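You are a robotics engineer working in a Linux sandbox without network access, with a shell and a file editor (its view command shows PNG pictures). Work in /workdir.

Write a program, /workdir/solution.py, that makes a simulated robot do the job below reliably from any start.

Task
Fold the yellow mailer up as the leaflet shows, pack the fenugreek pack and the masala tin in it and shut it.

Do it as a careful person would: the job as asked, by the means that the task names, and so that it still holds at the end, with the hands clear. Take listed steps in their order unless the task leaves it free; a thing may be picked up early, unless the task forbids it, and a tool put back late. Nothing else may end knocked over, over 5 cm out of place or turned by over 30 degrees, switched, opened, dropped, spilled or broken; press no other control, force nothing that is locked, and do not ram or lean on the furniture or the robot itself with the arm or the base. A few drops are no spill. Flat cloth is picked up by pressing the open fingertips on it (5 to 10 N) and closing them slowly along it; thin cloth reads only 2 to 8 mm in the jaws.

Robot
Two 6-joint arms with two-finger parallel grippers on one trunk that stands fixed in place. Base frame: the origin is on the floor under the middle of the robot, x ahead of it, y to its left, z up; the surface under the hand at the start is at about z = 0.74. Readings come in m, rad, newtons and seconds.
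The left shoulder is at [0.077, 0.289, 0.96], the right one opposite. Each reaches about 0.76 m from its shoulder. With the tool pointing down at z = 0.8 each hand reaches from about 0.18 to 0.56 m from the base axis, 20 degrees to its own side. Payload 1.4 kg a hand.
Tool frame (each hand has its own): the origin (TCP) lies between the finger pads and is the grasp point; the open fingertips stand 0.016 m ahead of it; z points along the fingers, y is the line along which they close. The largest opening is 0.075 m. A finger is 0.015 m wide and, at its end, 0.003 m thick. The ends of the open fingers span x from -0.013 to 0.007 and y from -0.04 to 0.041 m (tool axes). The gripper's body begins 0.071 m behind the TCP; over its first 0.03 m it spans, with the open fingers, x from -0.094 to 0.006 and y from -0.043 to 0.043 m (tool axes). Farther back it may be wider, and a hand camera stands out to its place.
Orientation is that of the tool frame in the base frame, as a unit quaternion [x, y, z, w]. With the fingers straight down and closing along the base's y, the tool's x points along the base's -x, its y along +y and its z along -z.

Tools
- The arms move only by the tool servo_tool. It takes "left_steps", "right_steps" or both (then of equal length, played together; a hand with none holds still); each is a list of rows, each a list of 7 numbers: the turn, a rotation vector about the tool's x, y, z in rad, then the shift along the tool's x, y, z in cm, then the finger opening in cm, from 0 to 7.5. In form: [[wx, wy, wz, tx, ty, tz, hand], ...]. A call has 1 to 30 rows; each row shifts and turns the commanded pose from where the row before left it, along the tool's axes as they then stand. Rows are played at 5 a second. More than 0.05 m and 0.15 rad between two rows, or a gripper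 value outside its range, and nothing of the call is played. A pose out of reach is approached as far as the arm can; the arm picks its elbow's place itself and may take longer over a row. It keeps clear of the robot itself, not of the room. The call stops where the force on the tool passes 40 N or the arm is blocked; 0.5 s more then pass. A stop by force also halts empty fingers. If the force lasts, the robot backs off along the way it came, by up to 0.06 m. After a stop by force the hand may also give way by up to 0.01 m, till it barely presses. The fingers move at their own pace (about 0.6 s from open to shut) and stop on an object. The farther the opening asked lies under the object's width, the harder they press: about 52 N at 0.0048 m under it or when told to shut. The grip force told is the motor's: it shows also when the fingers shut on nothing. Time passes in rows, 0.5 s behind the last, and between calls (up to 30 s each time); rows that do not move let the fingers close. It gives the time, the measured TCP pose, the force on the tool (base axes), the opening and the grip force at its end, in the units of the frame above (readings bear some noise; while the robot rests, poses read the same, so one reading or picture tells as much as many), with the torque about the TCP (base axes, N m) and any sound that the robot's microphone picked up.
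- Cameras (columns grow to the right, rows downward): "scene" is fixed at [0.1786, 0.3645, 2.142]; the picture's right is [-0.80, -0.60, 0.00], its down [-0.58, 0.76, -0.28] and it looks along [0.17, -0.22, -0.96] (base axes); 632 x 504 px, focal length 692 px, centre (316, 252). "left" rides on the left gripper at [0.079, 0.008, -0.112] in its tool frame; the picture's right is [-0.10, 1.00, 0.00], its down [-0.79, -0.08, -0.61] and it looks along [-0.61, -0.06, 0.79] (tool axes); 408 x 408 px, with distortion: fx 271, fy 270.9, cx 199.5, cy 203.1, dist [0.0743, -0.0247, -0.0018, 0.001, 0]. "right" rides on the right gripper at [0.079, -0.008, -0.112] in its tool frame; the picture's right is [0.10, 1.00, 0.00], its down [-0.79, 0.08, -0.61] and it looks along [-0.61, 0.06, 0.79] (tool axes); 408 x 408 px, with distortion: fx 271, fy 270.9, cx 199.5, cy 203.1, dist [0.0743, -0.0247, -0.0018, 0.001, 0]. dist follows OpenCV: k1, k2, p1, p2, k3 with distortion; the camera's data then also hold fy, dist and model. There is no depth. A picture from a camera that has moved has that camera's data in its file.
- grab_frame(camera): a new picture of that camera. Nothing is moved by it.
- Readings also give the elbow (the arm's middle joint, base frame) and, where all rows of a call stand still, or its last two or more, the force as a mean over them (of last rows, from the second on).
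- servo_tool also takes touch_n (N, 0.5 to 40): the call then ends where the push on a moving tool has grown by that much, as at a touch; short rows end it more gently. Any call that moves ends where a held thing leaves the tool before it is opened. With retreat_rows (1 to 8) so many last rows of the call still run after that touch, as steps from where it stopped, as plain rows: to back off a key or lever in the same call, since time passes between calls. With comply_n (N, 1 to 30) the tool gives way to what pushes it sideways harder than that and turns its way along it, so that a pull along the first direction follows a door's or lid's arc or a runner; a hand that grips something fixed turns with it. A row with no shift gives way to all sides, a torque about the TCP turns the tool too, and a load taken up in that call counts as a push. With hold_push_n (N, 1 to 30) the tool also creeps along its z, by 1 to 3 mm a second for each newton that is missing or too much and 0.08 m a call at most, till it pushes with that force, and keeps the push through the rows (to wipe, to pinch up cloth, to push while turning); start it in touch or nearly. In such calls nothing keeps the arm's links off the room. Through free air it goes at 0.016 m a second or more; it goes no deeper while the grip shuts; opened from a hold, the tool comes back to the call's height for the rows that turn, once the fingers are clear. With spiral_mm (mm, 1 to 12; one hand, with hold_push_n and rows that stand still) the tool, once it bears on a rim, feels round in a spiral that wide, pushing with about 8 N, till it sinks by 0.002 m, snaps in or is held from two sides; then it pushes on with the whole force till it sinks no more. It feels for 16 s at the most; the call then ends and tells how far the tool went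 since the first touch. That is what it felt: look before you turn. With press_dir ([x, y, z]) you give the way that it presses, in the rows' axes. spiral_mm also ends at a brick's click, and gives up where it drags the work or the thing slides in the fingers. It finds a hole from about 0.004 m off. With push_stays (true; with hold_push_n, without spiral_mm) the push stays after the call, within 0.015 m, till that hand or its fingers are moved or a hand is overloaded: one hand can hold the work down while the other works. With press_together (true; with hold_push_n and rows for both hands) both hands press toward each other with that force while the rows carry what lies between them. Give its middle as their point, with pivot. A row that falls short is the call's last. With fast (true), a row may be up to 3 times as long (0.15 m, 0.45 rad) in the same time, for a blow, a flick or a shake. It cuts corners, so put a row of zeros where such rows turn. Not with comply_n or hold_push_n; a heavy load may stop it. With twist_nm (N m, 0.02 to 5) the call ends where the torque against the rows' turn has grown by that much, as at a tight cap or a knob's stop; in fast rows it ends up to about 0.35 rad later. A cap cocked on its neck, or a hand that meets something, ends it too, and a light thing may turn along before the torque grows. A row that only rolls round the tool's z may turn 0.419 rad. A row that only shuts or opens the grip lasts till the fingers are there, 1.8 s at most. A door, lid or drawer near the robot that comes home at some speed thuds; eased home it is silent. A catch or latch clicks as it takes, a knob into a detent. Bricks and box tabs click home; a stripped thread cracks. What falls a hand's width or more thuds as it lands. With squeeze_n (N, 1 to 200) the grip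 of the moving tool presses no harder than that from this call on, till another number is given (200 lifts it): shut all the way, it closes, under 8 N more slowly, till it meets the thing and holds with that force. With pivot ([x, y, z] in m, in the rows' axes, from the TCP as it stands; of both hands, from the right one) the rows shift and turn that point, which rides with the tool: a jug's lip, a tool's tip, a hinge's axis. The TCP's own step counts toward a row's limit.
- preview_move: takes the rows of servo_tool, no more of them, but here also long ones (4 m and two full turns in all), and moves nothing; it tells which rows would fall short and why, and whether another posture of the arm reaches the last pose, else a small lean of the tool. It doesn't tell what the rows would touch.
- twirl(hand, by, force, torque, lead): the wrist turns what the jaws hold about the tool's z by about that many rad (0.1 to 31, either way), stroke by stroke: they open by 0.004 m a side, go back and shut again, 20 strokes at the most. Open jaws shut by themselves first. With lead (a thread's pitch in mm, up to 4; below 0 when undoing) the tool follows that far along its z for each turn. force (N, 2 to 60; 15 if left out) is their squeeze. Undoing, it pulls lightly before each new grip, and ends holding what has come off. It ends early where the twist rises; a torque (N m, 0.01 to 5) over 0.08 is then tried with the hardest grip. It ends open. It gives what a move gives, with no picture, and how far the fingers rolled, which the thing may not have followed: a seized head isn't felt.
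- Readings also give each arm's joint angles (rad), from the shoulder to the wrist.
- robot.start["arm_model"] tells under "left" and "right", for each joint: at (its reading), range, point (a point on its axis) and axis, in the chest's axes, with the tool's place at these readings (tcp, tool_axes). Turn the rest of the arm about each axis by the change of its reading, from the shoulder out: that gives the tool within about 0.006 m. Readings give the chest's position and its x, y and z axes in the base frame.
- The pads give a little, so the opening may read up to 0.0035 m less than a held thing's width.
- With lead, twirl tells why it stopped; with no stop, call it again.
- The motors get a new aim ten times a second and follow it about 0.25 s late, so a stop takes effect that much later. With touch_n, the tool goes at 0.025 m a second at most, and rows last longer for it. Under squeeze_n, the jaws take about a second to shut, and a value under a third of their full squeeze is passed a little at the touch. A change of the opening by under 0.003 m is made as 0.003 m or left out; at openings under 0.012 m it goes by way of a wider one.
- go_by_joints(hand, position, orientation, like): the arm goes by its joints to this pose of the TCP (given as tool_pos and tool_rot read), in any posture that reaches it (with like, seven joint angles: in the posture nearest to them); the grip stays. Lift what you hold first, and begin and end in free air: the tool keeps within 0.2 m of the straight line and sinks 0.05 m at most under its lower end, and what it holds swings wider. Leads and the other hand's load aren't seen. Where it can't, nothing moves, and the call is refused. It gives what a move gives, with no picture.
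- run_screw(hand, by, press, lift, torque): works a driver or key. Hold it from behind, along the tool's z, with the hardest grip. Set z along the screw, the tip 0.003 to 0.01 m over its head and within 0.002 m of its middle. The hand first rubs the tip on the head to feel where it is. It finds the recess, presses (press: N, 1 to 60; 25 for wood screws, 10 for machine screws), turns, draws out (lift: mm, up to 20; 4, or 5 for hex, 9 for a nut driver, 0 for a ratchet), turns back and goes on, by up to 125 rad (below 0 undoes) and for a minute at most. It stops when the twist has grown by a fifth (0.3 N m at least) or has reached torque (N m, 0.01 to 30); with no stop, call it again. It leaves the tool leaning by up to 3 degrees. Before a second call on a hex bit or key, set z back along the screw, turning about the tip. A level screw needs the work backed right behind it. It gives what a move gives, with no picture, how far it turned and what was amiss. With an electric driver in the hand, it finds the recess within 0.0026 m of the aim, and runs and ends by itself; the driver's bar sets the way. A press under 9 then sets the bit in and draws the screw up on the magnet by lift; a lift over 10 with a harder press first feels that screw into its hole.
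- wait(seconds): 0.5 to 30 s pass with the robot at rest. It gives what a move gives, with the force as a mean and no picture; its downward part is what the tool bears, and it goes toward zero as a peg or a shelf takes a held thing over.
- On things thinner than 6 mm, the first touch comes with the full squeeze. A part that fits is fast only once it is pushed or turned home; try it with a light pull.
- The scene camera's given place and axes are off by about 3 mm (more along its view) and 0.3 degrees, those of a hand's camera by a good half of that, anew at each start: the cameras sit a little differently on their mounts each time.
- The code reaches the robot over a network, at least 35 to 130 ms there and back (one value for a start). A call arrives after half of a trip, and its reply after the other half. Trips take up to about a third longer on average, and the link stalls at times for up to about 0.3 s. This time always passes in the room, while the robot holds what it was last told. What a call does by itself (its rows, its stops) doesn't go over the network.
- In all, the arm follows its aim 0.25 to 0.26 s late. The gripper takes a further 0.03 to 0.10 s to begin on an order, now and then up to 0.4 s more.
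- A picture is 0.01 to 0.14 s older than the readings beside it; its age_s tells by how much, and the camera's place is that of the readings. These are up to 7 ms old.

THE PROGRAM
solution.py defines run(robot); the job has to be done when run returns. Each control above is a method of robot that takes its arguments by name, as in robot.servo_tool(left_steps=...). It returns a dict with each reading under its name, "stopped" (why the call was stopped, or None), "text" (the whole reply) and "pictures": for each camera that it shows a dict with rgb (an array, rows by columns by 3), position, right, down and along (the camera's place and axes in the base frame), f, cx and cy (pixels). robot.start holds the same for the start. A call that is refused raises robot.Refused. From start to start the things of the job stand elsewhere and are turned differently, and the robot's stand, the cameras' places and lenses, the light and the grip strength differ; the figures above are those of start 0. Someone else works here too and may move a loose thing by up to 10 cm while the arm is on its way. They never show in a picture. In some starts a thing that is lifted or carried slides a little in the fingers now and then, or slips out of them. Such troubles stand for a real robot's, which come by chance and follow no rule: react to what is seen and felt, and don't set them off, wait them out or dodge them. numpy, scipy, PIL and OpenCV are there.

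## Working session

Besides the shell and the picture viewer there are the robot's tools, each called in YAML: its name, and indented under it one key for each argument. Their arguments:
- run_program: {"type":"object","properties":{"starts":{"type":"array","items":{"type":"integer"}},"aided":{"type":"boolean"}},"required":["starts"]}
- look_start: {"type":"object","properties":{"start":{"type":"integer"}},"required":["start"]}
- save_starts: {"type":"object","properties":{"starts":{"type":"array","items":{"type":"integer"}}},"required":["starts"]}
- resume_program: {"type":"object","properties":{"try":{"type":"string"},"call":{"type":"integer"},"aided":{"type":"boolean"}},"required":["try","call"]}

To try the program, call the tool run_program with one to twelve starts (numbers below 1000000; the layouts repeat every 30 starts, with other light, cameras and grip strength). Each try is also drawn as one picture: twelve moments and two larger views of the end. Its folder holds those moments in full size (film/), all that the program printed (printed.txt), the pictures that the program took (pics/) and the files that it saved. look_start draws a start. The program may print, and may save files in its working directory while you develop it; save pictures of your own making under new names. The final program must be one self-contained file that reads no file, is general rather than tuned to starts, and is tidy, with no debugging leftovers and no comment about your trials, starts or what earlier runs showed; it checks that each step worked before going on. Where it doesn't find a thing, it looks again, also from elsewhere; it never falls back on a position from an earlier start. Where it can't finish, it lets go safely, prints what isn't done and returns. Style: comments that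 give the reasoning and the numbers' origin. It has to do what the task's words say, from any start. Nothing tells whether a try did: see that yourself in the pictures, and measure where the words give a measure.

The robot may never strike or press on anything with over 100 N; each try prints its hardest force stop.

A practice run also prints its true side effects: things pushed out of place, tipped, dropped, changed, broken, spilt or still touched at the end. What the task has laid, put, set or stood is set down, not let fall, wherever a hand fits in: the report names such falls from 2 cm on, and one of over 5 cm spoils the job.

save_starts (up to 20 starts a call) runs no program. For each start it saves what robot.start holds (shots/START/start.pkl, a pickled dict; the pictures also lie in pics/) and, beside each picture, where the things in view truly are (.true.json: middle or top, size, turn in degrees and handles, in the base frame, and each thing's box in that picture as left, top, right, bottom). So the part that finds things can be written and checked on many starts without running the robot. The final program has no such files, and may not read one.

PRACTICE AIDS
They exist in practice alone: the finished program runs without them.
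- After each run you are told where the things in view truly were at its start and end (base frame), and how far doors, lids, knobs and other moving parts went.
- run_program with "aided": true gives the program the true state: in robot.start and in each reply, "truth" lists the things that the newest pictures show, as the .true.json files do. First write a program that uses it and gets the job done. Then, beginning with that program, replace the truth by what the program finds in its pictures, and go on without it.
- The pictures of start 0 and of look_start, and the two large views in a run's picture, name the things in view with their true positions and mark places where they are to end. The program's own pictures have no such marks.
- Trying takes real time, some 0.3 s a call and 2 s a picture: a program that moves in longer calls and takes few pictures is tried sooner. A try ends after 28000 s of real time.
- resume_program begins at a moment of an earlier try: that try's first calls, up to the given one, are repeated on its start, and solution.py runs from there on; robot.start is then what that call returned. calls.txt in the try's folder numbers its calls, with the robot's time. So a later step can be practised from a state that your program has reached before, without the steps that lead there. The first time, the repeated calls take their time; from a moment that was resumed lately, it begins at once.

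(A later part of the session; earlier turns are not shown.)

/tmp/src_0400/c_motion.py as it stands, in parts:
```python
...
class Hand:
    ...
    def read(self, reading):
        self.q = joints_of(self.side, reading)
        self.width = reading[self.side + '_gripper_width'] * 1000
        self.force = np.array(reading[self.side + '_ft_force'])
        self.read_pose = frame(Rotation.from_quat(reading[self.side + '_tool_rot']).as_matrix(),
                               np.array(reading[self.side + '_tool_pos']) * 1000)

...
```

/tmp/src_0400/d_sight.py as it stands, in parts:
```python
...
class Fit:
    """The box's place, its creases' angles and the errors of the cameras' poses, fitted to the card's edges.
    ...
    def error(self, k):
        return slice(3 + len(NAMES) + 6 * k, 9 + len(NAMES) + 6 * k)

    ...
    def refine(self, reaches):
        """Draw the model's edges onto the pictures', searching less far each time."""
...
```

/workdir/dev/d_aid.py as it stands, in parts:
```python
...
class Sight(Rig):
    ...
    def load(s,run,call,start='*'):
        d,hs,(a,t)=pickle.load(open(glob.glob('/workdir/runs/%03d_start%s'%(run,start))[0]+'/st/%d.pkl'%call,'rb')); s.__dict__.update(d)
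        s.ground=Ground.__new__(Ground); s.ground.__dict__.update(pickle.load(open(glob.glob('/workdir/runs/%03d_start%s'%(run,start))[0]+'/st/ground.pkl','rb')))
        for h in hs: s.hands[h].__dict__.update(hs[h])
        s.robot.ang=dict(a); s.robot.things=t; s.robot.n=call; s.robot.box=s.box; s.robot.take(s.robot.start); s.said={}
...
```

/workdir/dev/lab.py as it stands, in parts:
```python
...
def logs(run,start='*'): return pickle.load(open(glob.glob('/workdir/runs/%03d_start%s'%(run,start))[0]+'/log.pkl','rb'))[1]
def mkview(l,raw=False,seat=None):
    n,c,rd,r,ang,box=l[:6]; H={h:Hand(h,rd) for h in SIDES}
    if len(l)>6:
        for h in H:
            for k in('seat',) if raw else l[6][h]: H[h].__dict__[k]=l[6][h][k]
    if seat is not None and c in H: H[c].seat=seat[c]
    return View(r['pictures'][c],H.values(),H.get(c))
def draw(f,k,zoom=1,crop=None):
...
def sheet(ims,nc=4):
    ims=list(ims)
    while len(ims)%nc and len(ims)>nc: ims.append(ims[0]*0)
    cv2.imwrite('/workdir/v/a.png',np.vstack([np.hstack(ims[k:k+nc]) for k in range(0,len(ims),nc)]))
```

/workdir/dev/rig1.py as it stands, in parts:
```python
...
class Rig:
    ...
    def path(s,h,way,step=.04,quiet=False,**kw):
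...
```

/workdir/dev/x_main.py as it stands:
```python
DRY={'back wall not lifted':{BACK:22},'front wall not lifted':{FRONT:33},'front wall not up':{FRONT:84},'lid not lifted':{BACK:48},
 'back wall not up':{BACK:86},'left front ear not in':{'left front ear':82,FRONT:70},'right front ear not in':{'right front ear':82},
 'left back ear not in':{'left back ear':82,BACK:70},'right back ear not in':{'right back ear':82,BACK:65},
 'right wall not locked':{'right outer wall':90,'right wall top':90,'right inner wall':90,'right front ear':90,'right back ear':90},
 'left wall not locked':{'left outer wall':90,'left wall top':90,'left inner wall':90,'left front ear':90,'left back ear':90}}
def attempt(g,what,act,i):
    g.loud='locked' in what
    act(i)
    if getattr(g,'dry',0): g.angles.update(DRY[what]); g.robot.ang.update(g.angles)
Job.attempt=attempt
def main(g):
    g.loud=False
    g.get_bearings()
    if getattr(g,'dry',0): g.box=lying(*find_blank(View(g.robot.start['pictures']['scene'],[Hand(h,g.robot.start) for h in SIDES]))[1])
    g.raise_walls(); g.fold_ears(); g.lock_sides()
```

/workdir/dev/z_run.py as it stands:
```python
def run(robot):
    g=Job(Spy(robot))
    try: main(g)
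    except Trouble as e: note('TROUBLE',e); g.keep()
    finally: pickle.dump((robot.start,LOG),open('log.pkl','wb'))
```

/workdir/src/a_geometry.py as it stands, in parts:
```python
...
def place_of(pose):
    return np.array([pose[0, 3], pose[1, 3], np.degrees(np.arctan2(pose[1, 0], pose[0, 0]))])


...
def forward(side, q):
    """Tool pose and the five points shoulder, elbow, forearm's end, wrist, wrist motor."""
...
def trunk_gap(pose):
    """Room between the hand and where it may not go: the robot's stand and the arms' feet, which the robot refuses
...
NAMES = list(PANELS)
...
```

```bash
cd /workdir; grep -h '!!' runs/072_start*/out.txt | cut -c1-520; grep -h '!!' runs/0{68,69,70}_start*/out.txt | cut -c1-420; grep look runs/072_start{8,5}/out.txt | head; python3 - <<'EOF'
import pickle,glob,sys
sys.path.insert(0,'/workdir/dev')
exec(open('/workdir/dev/lab.py').read())
for n in (137,138,139,349,350,351):
    try: d,hs,_=pickle.load(open('/workdir/runs/072_start19/st/%d.pkl'%n,'rb'))
    except Exception as e: continue
    for h in hs: print(n,h,np.round(hs[h]['q'],2).tolist(),np.round(hs[h]['aim'],2).tolist(),hs[h]['read_pose'][:3,3],trunk_gap(forward(h,hs[h]['aim'])[0]))
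L=logs(72,8); ims=[]
for l in L:
    if l[1]!='scene' and len(l)>6 and l[6][l[1]]['read_pose'][2,3]<800:
        v=mkview(l); f=Fit([v],place_of(l[5]),l[4],[.5,.5,.4]+[.5]*len(NAMES)); f.refine((10,6,4,3,2,2)); ims.append(draw(f,0)); print(l[0],f.x[f.error(0)],f.met.mean(),v.rider.seat,v.rider.fault)
sheet([ims[0],ims[3],ims[10],ims[12]])
EOF
```

```text
139 !! ["left hand out of reach, approached as far as the arm can: row 2 (row 2: the arm would meet the robot's body; short by 0.016 m and 0.052 rad)"]
351 !! ["right hand out of reach, approached as far as the arm can: row 7 (row 7: the arm can't take that pose from this posture; short by 0.012 m and 0.035 rad)"]
460 !! ['stopped in row 2 (right hand): the held thing left the tool; the commanded pose is now the measured one']
182 !! ['stopped in row 16 (right hand): the force on the tool passed its limit at 40 N (the readings are from after the stop); the commanded pose is now the measured one']
18 !! ['left hand out of reach, approached as far as the arm can: row 3 (row 3: the arm would meet the other arm; short by 0.003 m and 0.017 rad)']
20 !! ['left hand out of reach, approached as far as the arm can: row 5 (row 5: the arm would meet the other arm; short by 0.005 m and 0.0 rad)']
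runs/072_start8/out.txt:9 look l [-0.2  2.3 -0.7 -1.7 -4.  -5.1] 0.84 of 294 [-2.8 -1.4  2.7]
runs/072_start8/out.txt:10 look r [  0.   -4.5   3.4 -12.2  11.   11.8] 0.97 of 246 [-2.9 -0.4  4.6]
runs/072_start8/out.txt:28 look r [ 0.2 -0.9 -0.4 -2.9 -7.4  1.1] 0.95 of 257
runs/072_start5/out.txt:9 look l [-1.5  3.  -0.2 -4.   0.8 -7.1] 0.97 of 228 [-1.2  4.2  5.8]
runs/072_start5/out.txt:10 look r [ -1.7  -6.4   1.6 -10.5   3.   -1. ] 0.89 of 258 [-4.9 -1.8 -0.2]
runs/072_start5/out.txt:12 look l [-0.  -0.5 -0.7  3.2  1.7  7.3] 0.82 of 112
runs/072_start5/out.txt:24 look l [-0.9 -0.8  1.6  7.3  4.8  2.6] 0.93 of 261
138 left [-0.71, 0.36, 2.43, 0.1, 0.31, 0.92] [-0.7, 0.39, 2.44, 0.12, 0.3, 0.9] [269.   96.6 756.9] 26.149038093970688
138 right [0.3, 0.47, 1.39, 1.16, -0.64, -0.46] [0.3, 0.44, 1.39, 1.17, -0.66, -0.45] [ 396.  -106.7  962. ] 197.88898890599376
349 left [0.46, 0.87, 1.44, 1.09, 0.63, -0.03] [0.46, 0.84, 1.43, 1.11, 0.61, 0.0] [417.1 368.9 821.3] 156.1735152280114
349 right [1.06, 1.19, 0.8, 0.98, 0.2, 0.04] [1.06, 1.13, 0.83, 0.97, 0.21, 0.04] [339.6 130.  773.6] 73.7871457896286
350 left [0.7, -0.0, 1.95, 1.36, 0.72, 0.95] [0.7, -0.01, 1.96, 1.39, 0.73, 0.97] [271.8 370.2 976.2] 68.8364158288289
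350 right [1.06, 1.19, 0.79, 0.99, 0.2, 0.04] [1.06, 1.13, 0.83, 0.97, 0.21, 0.04] [338.2 127.6 774. ] 73.7871457896286
14 [-0.2 -0.7  1.4 -2.9 -1.3  0.4] 0.75561607 [-2.8 -1.4  2.7] [-0.1 -0.   0.1  0.  -2.  -1.   0.7 -1.2 -0. ]
30 [-0.1 -0.4 -0.1 -0.1 -2.9 -0.8] 0.783803 [-2.7 -1.4  2.9] [-0.3 -0.3  0.6 -0.6 -1.8 -1.9 -1.2 -0.6 -0. ]
43 [-0.  -0.3 -0.2  0.8 -1.5 -0.7] 0.7982746 [-2.6 -1.2  2.9] [-0.5 -0.3  0.6 -0.8 -1.7 -1.9 -1.4  0.3 -0. ]
59 [-0.1 -0.2  0.1 -0.6 -2.1 -0.2] 0.7833227 [-2.6 -1.2  3.2] [-0.7 -0.3  0.6 -0.9 -1.7 -2.  -1.6  0.6 -0.1]
75 [ 0.  -0.2 -0.  -0.8 -0.4  0.1] 0.767552 [-2.6 -1.2  3.2] [-0.7 -0.3  0.6 -0.9 -1.6 -2.  -2.   0.7 -0.1]
92 [ 0.  -0.2  0.2 -1.1 -1.7  0.4] 0.7558903 [-2.6 -1.2  3.2] [-0.7 -0.3  0.6 -0.9 -1.6 -2.  -2.2  0.8 -0.2]
109 [-0.1 -0.  -0.1 -0.5 -1.6  0.1] 0.7900044 [-2.6 -1.2  3.2] [-0.8 -0.4  0.6 -1.  -1.6 -2.1 -2.5  0.9 -0.3]
126 [ 0.1 -0.2 -0.  -0.8 -0.7  0.7] 0.7638534 [-2.6 -1.2  3.2] [-0.9 -0.4  0.6 -0.9 -1.6 -2.1 -2.7  1.1 -0.3]
143 [ 0.1 -0.2  0.1 -0.7 -0.3  0.1] 0.77834123 [-2.6 -1.2  3.2] [-0.9 -0.4  0.6 -1.  -1.6 -2.1 -2.8  1.2 -0.4]
160 [-0.  -0.2  0.2 -1.  -1.   0. ] 0.7554409 [-2.6 -1.2  3.2] [-0.9 -0.4  0.6 -1.  -1.6 -2.1 -3.   1.1 -0.5]
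176 [ 0.1 -0.1  0.5  4.   0.2 -1.4] 0.80682796 [-2.6 -1.2  3.2] [-0.9 -0.4  0.6 -1.  -1.5 -2.2 -3.2  1.2 -0.5]
194 [ 0.1 -0.1  0.4  2.8 -0.5 -1.7] 0.8092416 [-2.6 -1.2  3.1] [-0.8 -0.3  0.3 -0.8 -1.6 -2.1 -2.8  0.1 -0.8]
212 [ 0.2 -0.1  0.3  2.1  0.6  0.1] 0.7233192 [-2.6 -1.3  3.1] [-0.7 -0.3  0.1 -0.7 -1.6 -2.1 -2.6 -0.6 -1.2]
231 [-0.1 -0.2  0.2  2.2 -0.6 -1.1] 0.82430655 [-2.6 -1.2  3.1] [-0.7 -0.2  0.1 -0.7 -1.7 -2.1 -2.3 -0.5 -0.9]
248 [0.3 0.  0.1 1.1 1.5 0.9] 0.785748 [-2.6 -1.3  3.1] [-0.7 -0.2 -0.  -0.6 -1.7 -2.1 -2.1 -0.7 -1.1]
267 [-0.  -0.   0.1  1.  -1.  -1.7] 0.7526144 [-2.6 -1.3  3.1] [-0.8 -0.2 -0.  -0.6 -1.8 -2.  -2.  -0.4 -0.9]
285 [ 0.4  0.1  0.6 -0.5  2.4  0.9] 0.8104418 [-2.7 -1.3  3.1] [-0.7 -0.2 -0.1 -0.6 -1.8 -2.  -2.  -0.9 -1.1]
304 [0.3 0.  0.4 0.6 1.6 1.1] 0.81000507 [-2.6 -1.3  3. ] [-0.7 -0.2 -0.  -0.6 -1.8 -2.1 -1.9 -0.8 -0.8]
323 [0.2 0.  0.1 0.6 1.2 1. ] 0.79040134 [-2.6 -1.3  3. ] [-0.7 -0.2 -0.  -0.6 -1.9 -2.1 -1.7 -0.8 -0.6]
340 [ 0.2 -0.   0.   1.1  1.1  1.2] 0.83070654 [-2.6 -1.3  3. ] [-0.7 -0.2 -0.  -0.6 -1.9 -2.1 -1.5 -0.6 -0.5]
```

```bash
cd /workdir; wc -l src/*.py dev/d_aid.py dev/x_main.py dev/z_run.py; cat src/a_geometry.py
```

```text
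  298 src/a_geometry.py
  300 src/b_ways.py
  240 src/c_motion.py
  338 src/d_sight.py
  350 src/e_job.py
  105 dev/d_aid.py
   15 dev/x_main.py
    5 dev/z_run.py
 1651 total
import cv2
import numpy as np
from scipy.linalg import block_diag
from scipy.optimize import least_squares
from scipy.sparse.csgraph import dijkstra
from scipy.spatial import cKDTree
from scipy.spatial.transform import Rotation

LEFT, RIGHT = 'left', 'right'
SIDES = (LEFT, RIGHT)
SIGN = {LEFT: -1, RIGHT: 1}
X, Y, Z = np.eye(3)
TABLE = 740.0
HALF = 1.5


# ---------------------------------------------------------------- frames
def unit(v):
    v = np.asarray(v, float)
    return v / np.maximum(np.linalg.norm(v, axis=-1, keepdims=True), 1e-12)


def cos(degrees):
    return np.cos(np.radians(degrees))


def sin(degrees):
    return np.sin(np.radians(degrees))


def frame(axes=np.eye(3), origin=(0, 0, 0)):
    axes, origin = np.asarray(axes, float), np.asarray(origin, float)
    pose = np.zeros(np.broadcast_shapes(axes.shape[:-2], origin.shape[:-1]) + (4, 4))
    pose[..., :3, :3], pose[..., :3, 3], pose[..., 3, 3] = axes, origin, 1
    return pose


def shift(by):
    return frame(origin=by)


def spin(axis, radians):
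    """Rotation matrices about one unit axis."""
    k = np.cross(np.eye(3), axis)
    a = np.asarray(radians, float)[..., None, None]
    return np.eye(3) + np.sin(a) * k + (1 - np.cos(a)) * (k @ k)


def turn(axis, degrees, about=(0, 0, 0)):
    return shift(about) @ frame(spin(axis, np.radians(degrees))) @ shift(-np.asarray(about, float))


def from_rotvec(v):
    return spin(unit(v), np.linalg.norm(v))


def to_rotvec(axes):
    return Rotation.from_matrix(axes).as_rotvec()


def moved(pose, points):
    points = np.asarray(points, float)
    if points.ndim == 1:
        return pose[..., :3, :3] @ points + pose[..., :3, 3]
    return points @ np.swapaxes(pose[..., :3, :3], -1, -2) + pose[..., None, :3, 3]


def inverse(pose):
    back = np.swapaxes(pose[..., :3, :3], -1, -2)
    return frame(back, -(back @ pose[..., :3, 3:])[..., 0])


def lying(x, y, yaw):
    """Frame of something that lies on the table, at the middle of the card's thickness."""
    x, y, yaw = np.broadcast_arrays(x, y, yaw)
    return frame(spin(Z, np.radians(yaw)), np.stack([x, y, np.full(x.shape, TABLE + HALF)], -1))


def place_of(pose):
    return np.array([pose[0, 3], pose[1, 3], np.degrees(np.arctan2(pose[1, 0], pose[0, 0]))])


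# ---------------------------------------------------------------- the arms
ROOT = {LEFT: np.array([60., 300, 960]), RIGHT: np.array([60., -300, 960])}
LINKS = np.array([(20, 0, 0), (0, 0, 264), (-60, 0, 245), (0, 0, 74.)])
WRIST = np.array([-44, 0, -166.3])
MOTOR = np.array([-66., 0, 0])
LOW = np.array([-2.58, -1.536, 0.35, -1.536, -1.536, -2.06])
HIGH = np.array([2.58, 2.06, 3.054, 1.536, 1.536, 2.06])
STIFFNESS = np.array([80, 80, 80, 10, 10, 10.])


def joints_of(side, reading):
    q, sign = reading[side + '_joint angles'], 1 if side == RIGHT else -1
    return np.array([sign * q[0], q[1], q[3], q[4], sign * (q[5] - np.pi / 2), sign * q[6]])


def forward(side, q):
    """Tool pose and the five points shoulder, elbow, forearm's end, wrist, wrist motor."""
    heading = spin(Z, q[..., 0])
    points = [ROOT[side] + heading @ LINKS[0]]
    for i in (1, 2, 3):
        axes = heading @ spin(Y, q[..., 1:i + 1].sum(-1))
        points.append(points[-1] + axes @ LINKS[i])
    points.append(points[-1] + axes @ MOTOR)
    axes = axes @ spin(X, q[..., 4]) @ spin(Z, q[..., 5])
    return frame(axes, points[3] - axes @ WRIST), np.stack(points, -2)


def backward(side, pose):
    """Joint angles for tool poses, and how far (rad) they stay inside the joints' ranges."""
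    x, y, z = np.moveaxis(moved(pose, WRIST) - ROOT[side], -1, 0)
    heading = np.arctan2(y, x)
    m = spin(Z, -heading) @ pose[..., :3, :3]
    dip = np.arctan2(m[..., 0, 2], m[..., 2, 2]) % (2 * np.pi)
    out, up = np.hypot(x, y) - LINKS[0, 0] - LINKS[3, 2] * np.sin(dip), z - LINKS[3, 2] * np.cos(dip)
    upper, fore = np.linalg.norm(LINKS[1:3], axis=1)
    bend = np.arccos(np.clip((out ** 2 + up ** 2 - upper ** 2 - fore ** 2) / (2 * upper * fore), -1, 1))
    shoulder = np.arctan2(out, up) - np.arctan2(fore * np.sin(bend), upper + fore * np.cos(bend))
    elbow = bend - np.arctan2(LINKS[2, 0], LINKS[2, 2])
    q = np.stack([heading, shoulder, elbow, dip - shoulder - elbow, -np.arcsin(np.clip(m[..., 1, 2], -1, 1)),
                  np.arctan2(m[..., 1, 0], m[..., 1, 1])], -1)
    return q, np.minimum(q - LOW, HIGH - q).min(-1)


def hinges(side, q):
    """The joints' axes and a point on each."""
    pose, at = forward(side, q)
    heading = spin(Z, q[..., 0])
    bend, swing = heading[..., 1], (heading @ spin(Y, q[..., 1:4].sum(-1)))[..., 0]
    return (np.stack([heading[..., 2], bend, bend, bend, swing, pose[..., :3, 2]], -2),
            np.concatenate([0 * at[..., :1, :] + ROOT[side], at[..., (0, 1, 2, 3, 3), :]], -2))


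def levers(side, q, point):
    """Motion (m per rad) of a point of the tool for each joint."""
    axes, anchors = hinges(side, q)
    return np.cross(axes, moved(forward(side, q)[0], point)[..., None, :] - anchors) / 1000


def softness(side, q):
    """How far (degrees per N) the hand tips over when its fingertips press down."""
    pose, at = forward(side, q)
    arms = (moved(pose, TIP)[..., None, :] - at) @ spin(Z, q[..., 0])
    ahead = (arms[..., :3, 0] / STIFFNESS[1:4]).sum(-1)
    aside = arms[..., 3, 1] * np.cos(q[..., 1:4].sum(-1)) / STIFFNESS[4]
    return np.degrees(np.hypot(ahead, aside) / 1000)


# ---------------------------------------------------------------- the hand's shape
TIP = np.array([2., 0, 16])
FINGER = np.array([(-60, -80, 24), (-43, -46, 17), (-19, -30, 7.5), (4, -13, 3.5), (16, -2, 3.)])
FINGER_BACK = 7.0
LINK = 42
BLOCKS = np.array([[(-94, -45, -101), (8, 45, -60)], [(68, -24, -136), (100, 24, -104)],
                   [(-14, -8, -130), (70, 8, -115)], [(-76, -32, -198), (-12, 32, -100)]], float)
BONES = np.array([np.interp(np.r_[0:1:6j, 1.2:2:6j, 2.33:4:6j], range(5), one) for one in np.eye(5)]).T


def lattice(low, high, step):
    axes = [np.linspace(a, b, int(np.ceil((b - a) / step)) + 1) for a, b in zip(low, high)]
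    return np.stack(np.meshgrid(*axes), -1).reshape(-1, len(axes))


CORNERS = np.vstack([lattice(a, b, 999) for a, b in BLOCKS])
BULK = np.vstack([lattice(a, b, 34) for a, b in BLOCKS])


def finger_points(opening):
    return np.array([(x, s * (opening / 2 + y), z) for s in (1, -1) for z, edge, thick in FINGER
                     for x in (edge, FINGER_BACK) for y in (0, thick)])


HULL = np.vstack([CORNERS, finger_points(50)[1::2]])


def finger_gap(points, opening):
    """Distance of points (tool axes) from the fingers, never overrated."""
    x, y, z = np.moveaxis(points, -1, 0)
    out = abs(y) - opening / 2
    edge, thick = np.interp(z, FINGER[:, 0], FINGER[:, 1]), np.interp(z, FINGER[:, 0], FINGER[:, 2])
    return np.maximum.reduce([z - FINGER[-1, 0], FINGER[0, 0] - z, x - FINGER_BACK, 0.75 * (edge - x),
                              -out, out - thick])


def body_gap(points):
    x, y, z = np.moveaxis(points, -1, 0)
    return np.minimum.reduce([np.maximum(np.maximum(abs(x - c[0]) - h[0], abs(y - c[1]) - h[1]), abs(z - c[2]) - h[2])
                              for c, h in zip(BLOCKS.mean(1), (BLOCKS[:, 1] - BLOCKS[:, 0]) / 2)])


def bones(points):
    """Points along upper arm (6), forearm (6), wrist (3) and wrist motor (3)."""
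    return BONES @ points


GUARDED = np.vstack([CORNERS, finger_points(75).reshape(2, len(FINGER), 4, 3)[:, (0, -1), 1::2].reshape(-1, 3)])


def trunk_gap(pose):
    """Room between the hand and where it may not go: the robot's stand and the arms' feet, which the robot refuses
    to come within 22 mm of, and the room's side walls."""
    x, y, z = np.moveaxis(moved(pose, GUARDED), -1, 0)
    stand = np.linalg.norm(np.maximum([x - 146, abs(y) - 426, z - 851], 0), axis=0)
    foot = np.linalg.norm([x - 60, abs(y) - 300, np.maximum(z - 980, 0)], axis=0) - 51
    return np.minimum.reduce([stand - 22, foot - 22, x - 40, y + 570, 720 - y]).min(-1)


# ---------------------------------------------------------------- the blank
def mirrored(half):
    return half + [(-u, v) for u, v in half[::-1]]


def blank():
    """name: (parent, point on the crease, direction away from the crease, outline)."""
    panels = {'floor': (None, None, None, mirrored([(103.2, -61.5), (103.2, 61.5)])),
              'front wall': ('floor', (0, -61.5), (0, -1), mirrored([(100, -61.5), (100, -124.5)])),
              'back wall': ('floor', (0, 61.5), (0, 1), mirrored([(100, 61.5), (100, 125)])),
              'lid': ('back wall', (0, 125), (0, 1), mirrored([(92, 125), (92, 243)])),
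              'flap': ('lid', (0, 243), (0, 1), mirrored([(87, 243), (87, 280), (81, 294), (67, 300)]))}
    ear = [(100, 66), (153, 66), (157, 70), (157, 106), (133, 119), (100, 122)]
    for side, s in ((LEFT, -1), (RIGHT, 1)):
        for name, parent, outline in (
                ('front ear', 'front wall', [(u, -v) for u, v in ear]),
                ('back ear', 'back wall', ear),
                ('outer wall', 'floor', [(103.2, -61.5), (166.3, -61.5), (166.3, 61.5), (103.2, 61.5)]),
                ('wall top', side + ' outer wall', [(166.3, -58.5), (173, -58.5), (173, 58.5), (166.3, 58.5)]),
                ('inner wall', side + ' wall top', [(173, -58.5), (235, -56), (235, 56), (173, 58.5)]),
                ('wing', 'lid', [(92, 125), (110, 135), (130, 156), (146, 180), (146, 217), (92, 236)])):
            panels[side + ' ' + name] = (parent, (s * outline[0][0], 0), (s, 0), [(s * u, v) for u, v in outline])
    return panels


def anticlockwise(outline):
    p = np.array(outline, float)
    q = np.roll(p, -1, 0)
    return p if (p[:, 0] * q[:, 1] - p[:, 1] * q[:, 0]).sum() > 0 else p[::-1]


PANELS = blank()
NAMES = list(PANELS)
INDEX = {name: i for i, name in enumerate(NAMES)}
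OUTLINE = {name: anticlockwise(panel[3]) for name, panel in PANELS.items()}
OUTWARD = {name: unit(np.roll(p, -1, 0) - p)[:, ::-1] * (1, -1) for name, p in OUTLINE.items()}


def flat(p):
    p = np.asarray(p, float)
    return np.concatenate([p, np.zeros(p.shape[:-1] + (1,))], -1)


def crease(name):
    """A point on a panel's crease, the direction away from it and the axis it folds up about."""
    point, out = flat(PANELS[name][1]), flat(PANELS[name][2])
    return point, out, np.cross(out, Z)


def outside(name, p):
    """How far points of the flat blank lie outside a panel (below 0: inside)."""
    return (p[..., :2] @ OUTWARD[name].T - (OUTWARD[name] * OUTLINE[name]).sum(1)).max(-1)


def folded(angles):
    """Every panel's frame in the floor's."""
    poses = [np.eye(4)]
    for name in NAMES[1:]:
        point, _, axis = crease(name)
        poses.append(poses[INDEX[PANELS[name][0]]] @ turn(axis, angles.get(name, 0), point))
    return np.array(poses)


def rim(outline, step):
    """Points along an outline and its outward normals there."""
    points, normals = [], []
    for a, b in zip(outline, np.roll(outline, -1, 0)):
        count = int(np.ceil(np.linalg.norm(b - a) / step))
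        points += [a + (b - a) * (i + 0.5) / count for i in range(count)]
        normals += [unit(b - a)[::-1] * (1, -1)] * count
    return flat(points), flat(normals)


def dots(name):
    inner = lattice(OUTLINE[name].min(0), OUTLINE[name].max(0), 15)
    return np.vstack([flat(OUTLINE[name]), rim(OUTLINE[name], 8)[0], flat(inner[outside(name, inner) < -5])])


DOTS = np.vstack([dots(name) for name in NAMES])
DOT_PANEL = np.concatenate([np.full(len(dots(name)), i) for i, name in enumerate(NAMES)])


def carried(poses, panels, points):
    return (poses[panels, :3, :3] @ points[..., None])[..., 0] + poses[panels, :3, 3]


def cloud(angles):
    return carried(folded(angles), DOT_PANEL, DOTS)
```

```bash
cd /workdir; cat src/b_ways.py
```

```text
# ---------------------------------------------------------------- ways of using a hand on the box
class Trouble(Exception):
    """A step went wrong in a way that looking again and retrying may mend."""


class Ways:
    """Alternatives for one hand.  Each is a few key poses in the floor's frame, one for each stage; a stage is
    (angles of the creases, jaw opening, panels that the fingers may touch)."""

    def __init__(self, options, stages, press=0):
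        self.stages, self.press = stages, press
        poses = np.array([o[0] for o in options]).reshape(max(len(options), 1), -1, 4, 4)
        room = np.min(moved(poses, CORNERS)[..., 2], axis=(1, 2), initial=99) - 6
        clouds = [cloud(stage[0]) for stage in stages]
        for i, (points, (_, opening, touching)) in enumerate(zip(clouds, stages) if options else ()):
            live = np.flatnonzero(room > 1)
            raised = points[:, 2] > 2
            free = ~np.isin(DOT_PANEL[raised], [INDEX[name] for name in touching])
            for part in np.array_split(live, len(live) // 100 + 1):
                local = moved(inverse(poses[part, i % poses.shape[1]]), points[raised]).astype(np.float32)
                gap = np.minimum(body_gap(local).min(-1, initial=99) - 3,
                                 finger_gap(local[:, free], opening).min(-1, initial=99))
                room[part] = np.minimum(room[part], gap - HALF)
        keep = np.flatnonzero(room[:len(options)] > 1)
        if not len(keep):
            raise Trouble('the card leaves no room for the hand')
        self.poses, self.room = poses[keep], room[keep]
        self.merit = np.minimum(self.room, 12) / 12 - np.array([options[i][1] for i in keep])
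        self.details = [options[i][2] for i in keep]
        self.trees = [cKDTree(points) for points in (clouds if poses.shape[1] > 1 else [np.vstack(clouds)])]

    def reach(self, hand, box, spare, some=slice(None)):
        """Scores and joint angles of the ways with the box there, and which of them this arm can follow."""
        poses = box @ self.poses[some]
        q, margin = hand.roughly(poses)
        margin = np.minimum(margin, 0.08 + (trunk_gap(poses) - 5 - self.press / 2) / 120).min(-1, initial=9)
        score = self.merit[some] + np.minimum(margin, 0.35) / 0.35
        if self.press:
            score -= np.maximum(softness(hand.side, q[:, 0]) * self.press - 8, 0) / 10
        return score, q, np.flatnonzero((margin > spare) & (abs(np.diff(q, axis=1)).max((1, 2), initial=0) < 1.7))

    def hope(self, hand, box):
        """A quick guess at the best score, from a sample of the ways."""
        score, _, good = self.reach(hand, box, 0.13, np.argsort(-self.merit)[::len(self.merit) // 100 + 1])
        return score[good].max(initial=-9)

    def ranked(self, hand, box, ground, spare, most=100):
        """(score, index, joints) of the ways that this arm can follow with its links clear of the card, best first."""
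        side = hand.side
        score, q, good = self.reach(hand, box, spare)
        if self.press:
            tips = moved(box @ self.poses[good, 0], TIP + np.outer((-1, 1), Y) * self.stages[0][1] / 2)
            good = good[tips[..., 0].min(-1) > ground.edge + 12]
        good = good[np.argsort(-score[good])[:most]]
        aimed = forward(side, q[good] - levers(side, q[good], TIP)[..., 2] * self.press / STIFFNESS)[0]
        good = good[(ground.above(moved(box @ self.poses[good], HULL)).min((1, 2)) > 3) & (trunk_gap(aimed).min(-1) > 12)]
        links = moved(inverse(box), bones(forward(side, q[good])[1])[..., 8:, :])
        gap = np.min([tree.query(links[:, i], distance_upper_bound=LINK + 20)[0].min(-1)
                      for i, tree in enumerate(self.trees)], 0) - LINK
        score[good] -= np.maximum(20 - gap, 0) / 40
        return [(score[i], i, q[i]) for i in sorted(good[gap > 0], key=lambda i: -score[i])]


def pointing(along, across, tip):
    """Tool pose with the fingers along one direction, closing along another, the fingertip at a point."""
    return frame(np.array([np.cross(across, along), across, along]).T, tip) @ shift(-TIP)


def upright(heading, aside, ahead, tip=(0, 0, 0)):
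    """Fingers down with the camera toward heading, then the wrist leaned toward +v (ahead) and +u (aside)."""
    lean = spin(Y, np.radians(aside)) @ spin(X, np.radians(-ahead))
    return pointing(lean @ -Z, lean @ (sin(heading), -cos(heading), 0), tip)


LEANS = [(a, b) for a in (-45, -30, -15, 0, 15, 30, 45) for b in (-40, -25, -10, 5, 20) if np.hypot(a, b) < 53]


def blend(a, b, part):
    return {name: a.get(name, 0) * (1 - part) + b.get(name, 0) * part for name in {*a, *b}}


def between(path, part):
    """The creases' angles some part of the way along a list of states."""
    i = min(int(part * (len(path) - 1)), len(path) - 2)
    return blend(path[i], path[i + 1], part * (len(path) - 1) - i)


class Bite:
    """Open jaws across a crease that lies flat or nearly: the inner fingertip pins the card behind the crease, the
    outer one bears on a free edge, and tilting the hand about the inner one levers the panel up."""

    def __init__(self, name, along, camera, lean, width, risen):
        point, self.out, axis = crease(name)
        self.point, self.camera, self.lean = point + abs(axis) * along, axis * camera, lean
        # The outer finger comes down 4.5 mm beyond the edge: on the table, or 7 mm under an edge that has risen.
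        self.inset = np.clip(70.5 - width * cos(risen), 7, 12)
        run, rise = self.inset + width * cos(risen), width * sin(risen)
        self.first = max(-2.3, np.degrees(np.arctan2(rise - 7, run)))
        self.span = np.hypot(run, rise)
        self.opening = min(75, self.span + 4.5)
        self.inward = -np.sign(self.pose(0, 0)[:3, 1] @ self.out)

    def pose(self, tilt, height, opening=None):
        up = Z * cos(tilt) - self.out * sin(tilt)
        along = -up * cos(self.lean) - self.camera * sin(self.lean)
        across = np.cross(along, self.camera * cos(self.lean) - up * sin(self.lean))
        inner = self.point - self.out * self.inset + Z * height
        return pointing(along, across, inner + across * np.sign(across @ self.out) * (opening or self.opening) / 2)


def bite_ways(name, angles, places, width, touching, tilt):
    risen, options = angles.get(name, 0), []
    for along in places:
        for camera in (1, -1):
            for lean in (-22, -11, 0, 12, 24, 34):
                bite = Bite(name, along, camera, lean, width, risen)
                poses = [bite.pose(bite.first, 1), bite.pose((bite.first + tilt) / 2, 2, bite.span), bite.pose(tilt, 2, bite.span)]
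                options.append((poses, abs(lean - 12) / 60, bite))
    return Ways(options, [(angles, bite.opening, touching)] + [({**angles, name: angle + 8}, bite.span, touching)
                                                               for angle in ((risen + tilt) / 2, tilt)], 16)


def grasps(name, depth):
    """Tool poses on the flat blank that pinch a panel about depth deep, across any stretch of its free edge."""
    for angle in range(0, 360, 15):
        along = np.array([cos(angle), sin(angle), 0])
        for point, normal in zip(*rim(OUTLINE[name], 16)):
            tip = point + along * depth
            before = point - np.outer((3, 12, 25), along)
            if normal @ along < -0.7 and outside(name, tip) < -12 and \
                    all((outside(other, before) > 1).all() for other in NAMES):
                for across in (Z, -Z):
                    yield pointing(along, across, tip), 0.5 * (1 + normal @ along)


def pinch_ways(name, path, entry=None, also=(), holds=None, depth=22):
    """Pinch a panel and carry it through a list of states.  With entry, the open jaws come in as they would for that
    state, and shutting them bends the panel there from the first state."""
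    i = INDEX[name]
    start = entry or path[0]
    parts = np.linspace(0, 1, 5)
    states = [between([start] + path[1:], part) for part in parts]
    frames = np.array([folded(state)[i] for state in states])
    first = folded(path[0])[i]
    options = []
    for grasp, cost in holds or grasps(name, depth):
        near = frames[0] @ grasp
        near[:3, 3] += moved(first @ grasp, TIP - 10 * Z) - moved(near, TIP - 10 * Z)
        poses = [near @ shift(-(depth + 18) * Z), near, *(frames @ grasp)]
        options.append((poses, cost, grasp))
    return Ways(options, [(path[0], 44, also)] * 2 + [(state, 3, (name, *also)) for state in states])


def hold_ways(path, spots):
    """One shut hand presses the blank on the table, at one of these (u, v, cost)."""
    poses = [(upright(heading, *lean), np.hypot(*lean) / 150) for heading in range(0, 360, 30) for lean in LEANS]
    options = [([shift((u, v, HALF)) @ pose], cost + more, None)
               for u, v, cost in spots for pose, more in poses]
    return Ways(options, [(between(path, part), 0, ()) for part in np.linspace(1, 0, 11)], 16)


def grip_ways(path):
    """One hand holds the box by its front wall, which it keeps upright."""
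    first, *rest = [{**state, 'front wall': 87} for state in path]
    return pinch_ways('front wall', [path[0], *rest], first)


FINGER_EDGES = np.array([(x, y, z) for z in np.arange(16, -40, -2.)
                         for x in (np.interp(z, FINGER[:, 0], FINGER[:, 1]), FINGER_BACK)
                         for y in (0, np.interp(z, FINGER[:, 0], FINGER[:, 2]))])
SHUT_EDGES = np.vstack([FINGER_EDGES, FINGER_EDGES * (1, -1, 1)])


def behind(name, panel, spot, hand, edges=SHUT_EDGES):
    """The hand, turned as given, with its fingertip at a spot of a panel and then drawn back till it only just
    touches the panel's underside."""
    pose = shift(moved(panel, flat(spot))) @ hand
    local = moved(inverse(panel) @ pose, edges)
    depth = np.where(outside(name, local) < 0, local[..., 2], 0).max(-1) + HALF
    return shift(-depth[..., None] * panel[:3, 2]) @ pose


def pushing(path, spot, hand, sway, part):
    """Pose some part of the way through a push; the hand sways by (aside, ahead) degrees over the whole of it."""
    name, first, later = spot[0], np.array(spot[1]), np.array(spot[-1])
    hand = turn(Y, sway[0] * part) @ turn(X, -sway[1] * part) @ hand
    return behind(name, folded(between(path, part))[INDEX[name]], first + (later - first) * min(4 * part, 1), hand)


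def push_ways(path, spots, touching=(), sways=((0, 0),), leans=LEANS):
    """Shut fingers push the card through a list of states.  spots: a panel and the (u, v) where they bear at first,
    and later."""
    parts = np.linspace(0, 1, 7)
    states = [between(path, part) for part in parts]
    hands = np.array([upright(heading, *lean) for heading in range(0, 360, 30) for lean in leans])
    options = []
    for spot in spots:
        panels = np.array([folded(state)[INDEX[spot[0]]] for state in states])
        for sway in sways:
            poses = np.stack([pushing(path, spot, hands, sway, part) for part in parts], 1)
            # Fingers that have to move along their own length towards the wrist would only slide off the edge.
            slip = -(poses[..., :3, 2] * panels[:, :3, 2]).sum(-1).min(1)
            # Where the shaft bears on the panel's edge instead of the tip on its face, the push has other levers.
            aloof = -moved(inverse(panels) @ poses, TIP)[:, :3, 2].min(1)
            cost = (1 + poses[..., 2, 2].mean(1)) / 2 + np.maximum(slip - 0.3, 0) + np.maximum(aloof - 8, 0) / 12
            clear = shift(-10 * panels[0, :3, 2]) @ poses[:, :1]
            poses = np.concatenate([clear @ shift(-45 * Z), clear, poses], 1)
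            good = (slip < 0.9) & (moved(poses, TIP)[..., 2].min(1) > 2)
            options += [(poses[i], cost[i] + np.hypot(*sway) / 300, (spot, hands[i], sway)) for i in np.flatnonzero(good)]
    names = {spot[0] for spot in spots}
    return Ways(options, [(path[0], 0, ()), (path[0], 0, names)] + [(state, 0, (*names, *touching)) for state in states])


class Roll:
    """The inner fingertip takes a side wall from the table up, over the top and down inside the box.  Pushed at its
    far end, the card gives at one crease after the other, from the floor outward, each time where the lever is
    longest.  On the way the jaws open, so that the outer finger backs the wall, and at the end they squeeze it."""
    # Outer wall, wall top and inner wall (degrees); the fingertip's distance from the inner wall's crease; the hand's
    # lean; the outer finger's distance from the upright wall.
    KEYS = np.array([(8, 0, 0, 52, 48, 0), (35, 3, 3, 48, 48, 0), (65, 3, 3, 48, 48, 0), (92, 5, 5, 48, 42, 0),
                     (91, 45, 10, 48, 34, 8), (90, 90, 10, 48, 18, 9), (90, 97, 40, 46, 4, 4), (90, 95, 66, 44, 2, 1),
                     (90, 90, 90, 42, 0, 0)], float)

    def __init__(self, side, angles, along, heading, ahead):
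        self.side, self.angles, self.heading, self.ahead = side, angles, heading, ahead
        self.names = [side + part for part in (' outer wall', ' wall top', ' inner wall')]
        now = [angles.get(name, 0) for name in self.names]
        self.flat = now[0] < 12
        self.keys = np.c_[self.KEYS, [-28] + [along] * (len(self.KEYS) - 1)]
        if not self.flat:
            # Creases that were bent before keep what they have, and the fingertip starts a little behind the card.
            self.keys[:, :3] = np.maximum(self.keys[:, :3], np.minimum(now, 90))
            self.keys[0, 0], self.keys[0, 3], self.keys[0, 6] = now[0] - 5, 48, along

    def at(self, step):
        """Pose, opening and state at a key, or between two."""
        *angles, reach, lean, spare, along = (np.interp(step, range(len(self.keys)), column) for column in self.keys.T)
        state, name, sign = {**self.angles, **dict(zip(self.names, angles))}, self.names[2], SIGN[self.side]
        panel, spot = folded(state)[INDEX[name]], (sign * (173 + reach), along)
        hand = upright(self.heading, sign * lean, self.ahead)
        opening = np.clip((104.7 + spare - sign * moved(panel, (*spot, -HALF))[0]) / cos(lean), 0, 72)
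        inner = np.array([1, -np.sign(hand[0, 1] * sign), 1])
        gap = Y * inner * opening / 2
        edges = FINGER_EDGES * inner + gap if opening else SHUT_EDGES
        return behind(name, panel, spot, hand @ shift(-gap), edges), opening, state


def roll_ways(side, angles):
    options, touching = [], [side + part for part in (' inner wall', ' wall top', ' outer wall', ' front ear', ' back ear')]
    for along in (-24, -12, 0, 12, 24):
        for heading in (90, -90):
            for ahead in (-35, -25, -15, -5, 5):
                roll = Roll(side, angles, along, heading, ahead)
                keys = [roll.at(i) for i in range(len(roll.keys))]
                outset = shift((22 * SIGN[side], 0, 0) * np.array(roll.flat)) @ keys[0][0] @ shift(-35 * Z)
                options.append(([outset] + [key[0] for key in keys], abs(along) / 60 + abs(ahead) / 100, roll))
    return Ways(options, [(angles, keys[0][1], touching)] + [(state, opening, touching) for _, opening, state in keys])


CORE = np.array([(-44, 0, -130), (-44, 0, -80), (-22, 0, -30), (0, 0, 0), (30, 0, -120), (85, 0, -120.)])
GIRTH = np.r_[[52] * 15, [41] * 3, 48, 57, 47, 22, 22, 22]
APART = GIRTH[:, None] + GIRTH
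APART[-len(CORE):, -len(CORE):] = -99
SKIN = np.vstack([BULK, finger_points(0), finger_points(60)])


def arms_gap(side, q, other_q):
    """Room between two arms, for all their postures.  The girths include the margin that the robot keeps."""
    pose, points = forward(side, q)
    other_pose, other_points = forward(other(side), other_q)
    mine = np.concatenate([bones(points), moved(pose, CORE)], -2)
    links = np.linalg.norm(mine[..., None, :] - np.vstack([bones(other_points), moved(other_pose, CORE)]), axis=-1) - APART
    local = moved(inverse(pose), moved(other_pose, SKIN))
    return np.minimum(links.min((-1, -2)), np.minimum(body_gap(local), finger_gap(local, 0)).min(-1) - 10)


def other(side):
    return LEFT if side == RIGHT else RIGHT


def choose(hands, box, ground, work, hold=None, spare=0.08):
    """Best (score, side, way of working, way of holding) with the box there, or None."""
    best = None
    for side in SIDES:
        workers = work.ranked(hands[side], box, ground, spare)
        holders = hold.ranked(hands[other(side)], box, ground, spare) if hold and workers else []
        for score, i, q in workers[:8]:
            j = None
            if hold:
                if not holders:
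                    break
                held = np.array([h[2][-1] for h in holders[:100]])
                gaps = np.min([arms_gap(other(side), held, at) for at in q], 0)
                total = np.array([h[0] for h in holders[:100]]) + np.minimum(gaps, 40) / 40 - 99 * (gaps < 13)
                score, j = score + total.max() - 3, holders[total.argmax()][1]
            if score > -50 and (best is None or score > best[0]):
                best = (score, side, i, j)
    return best
```

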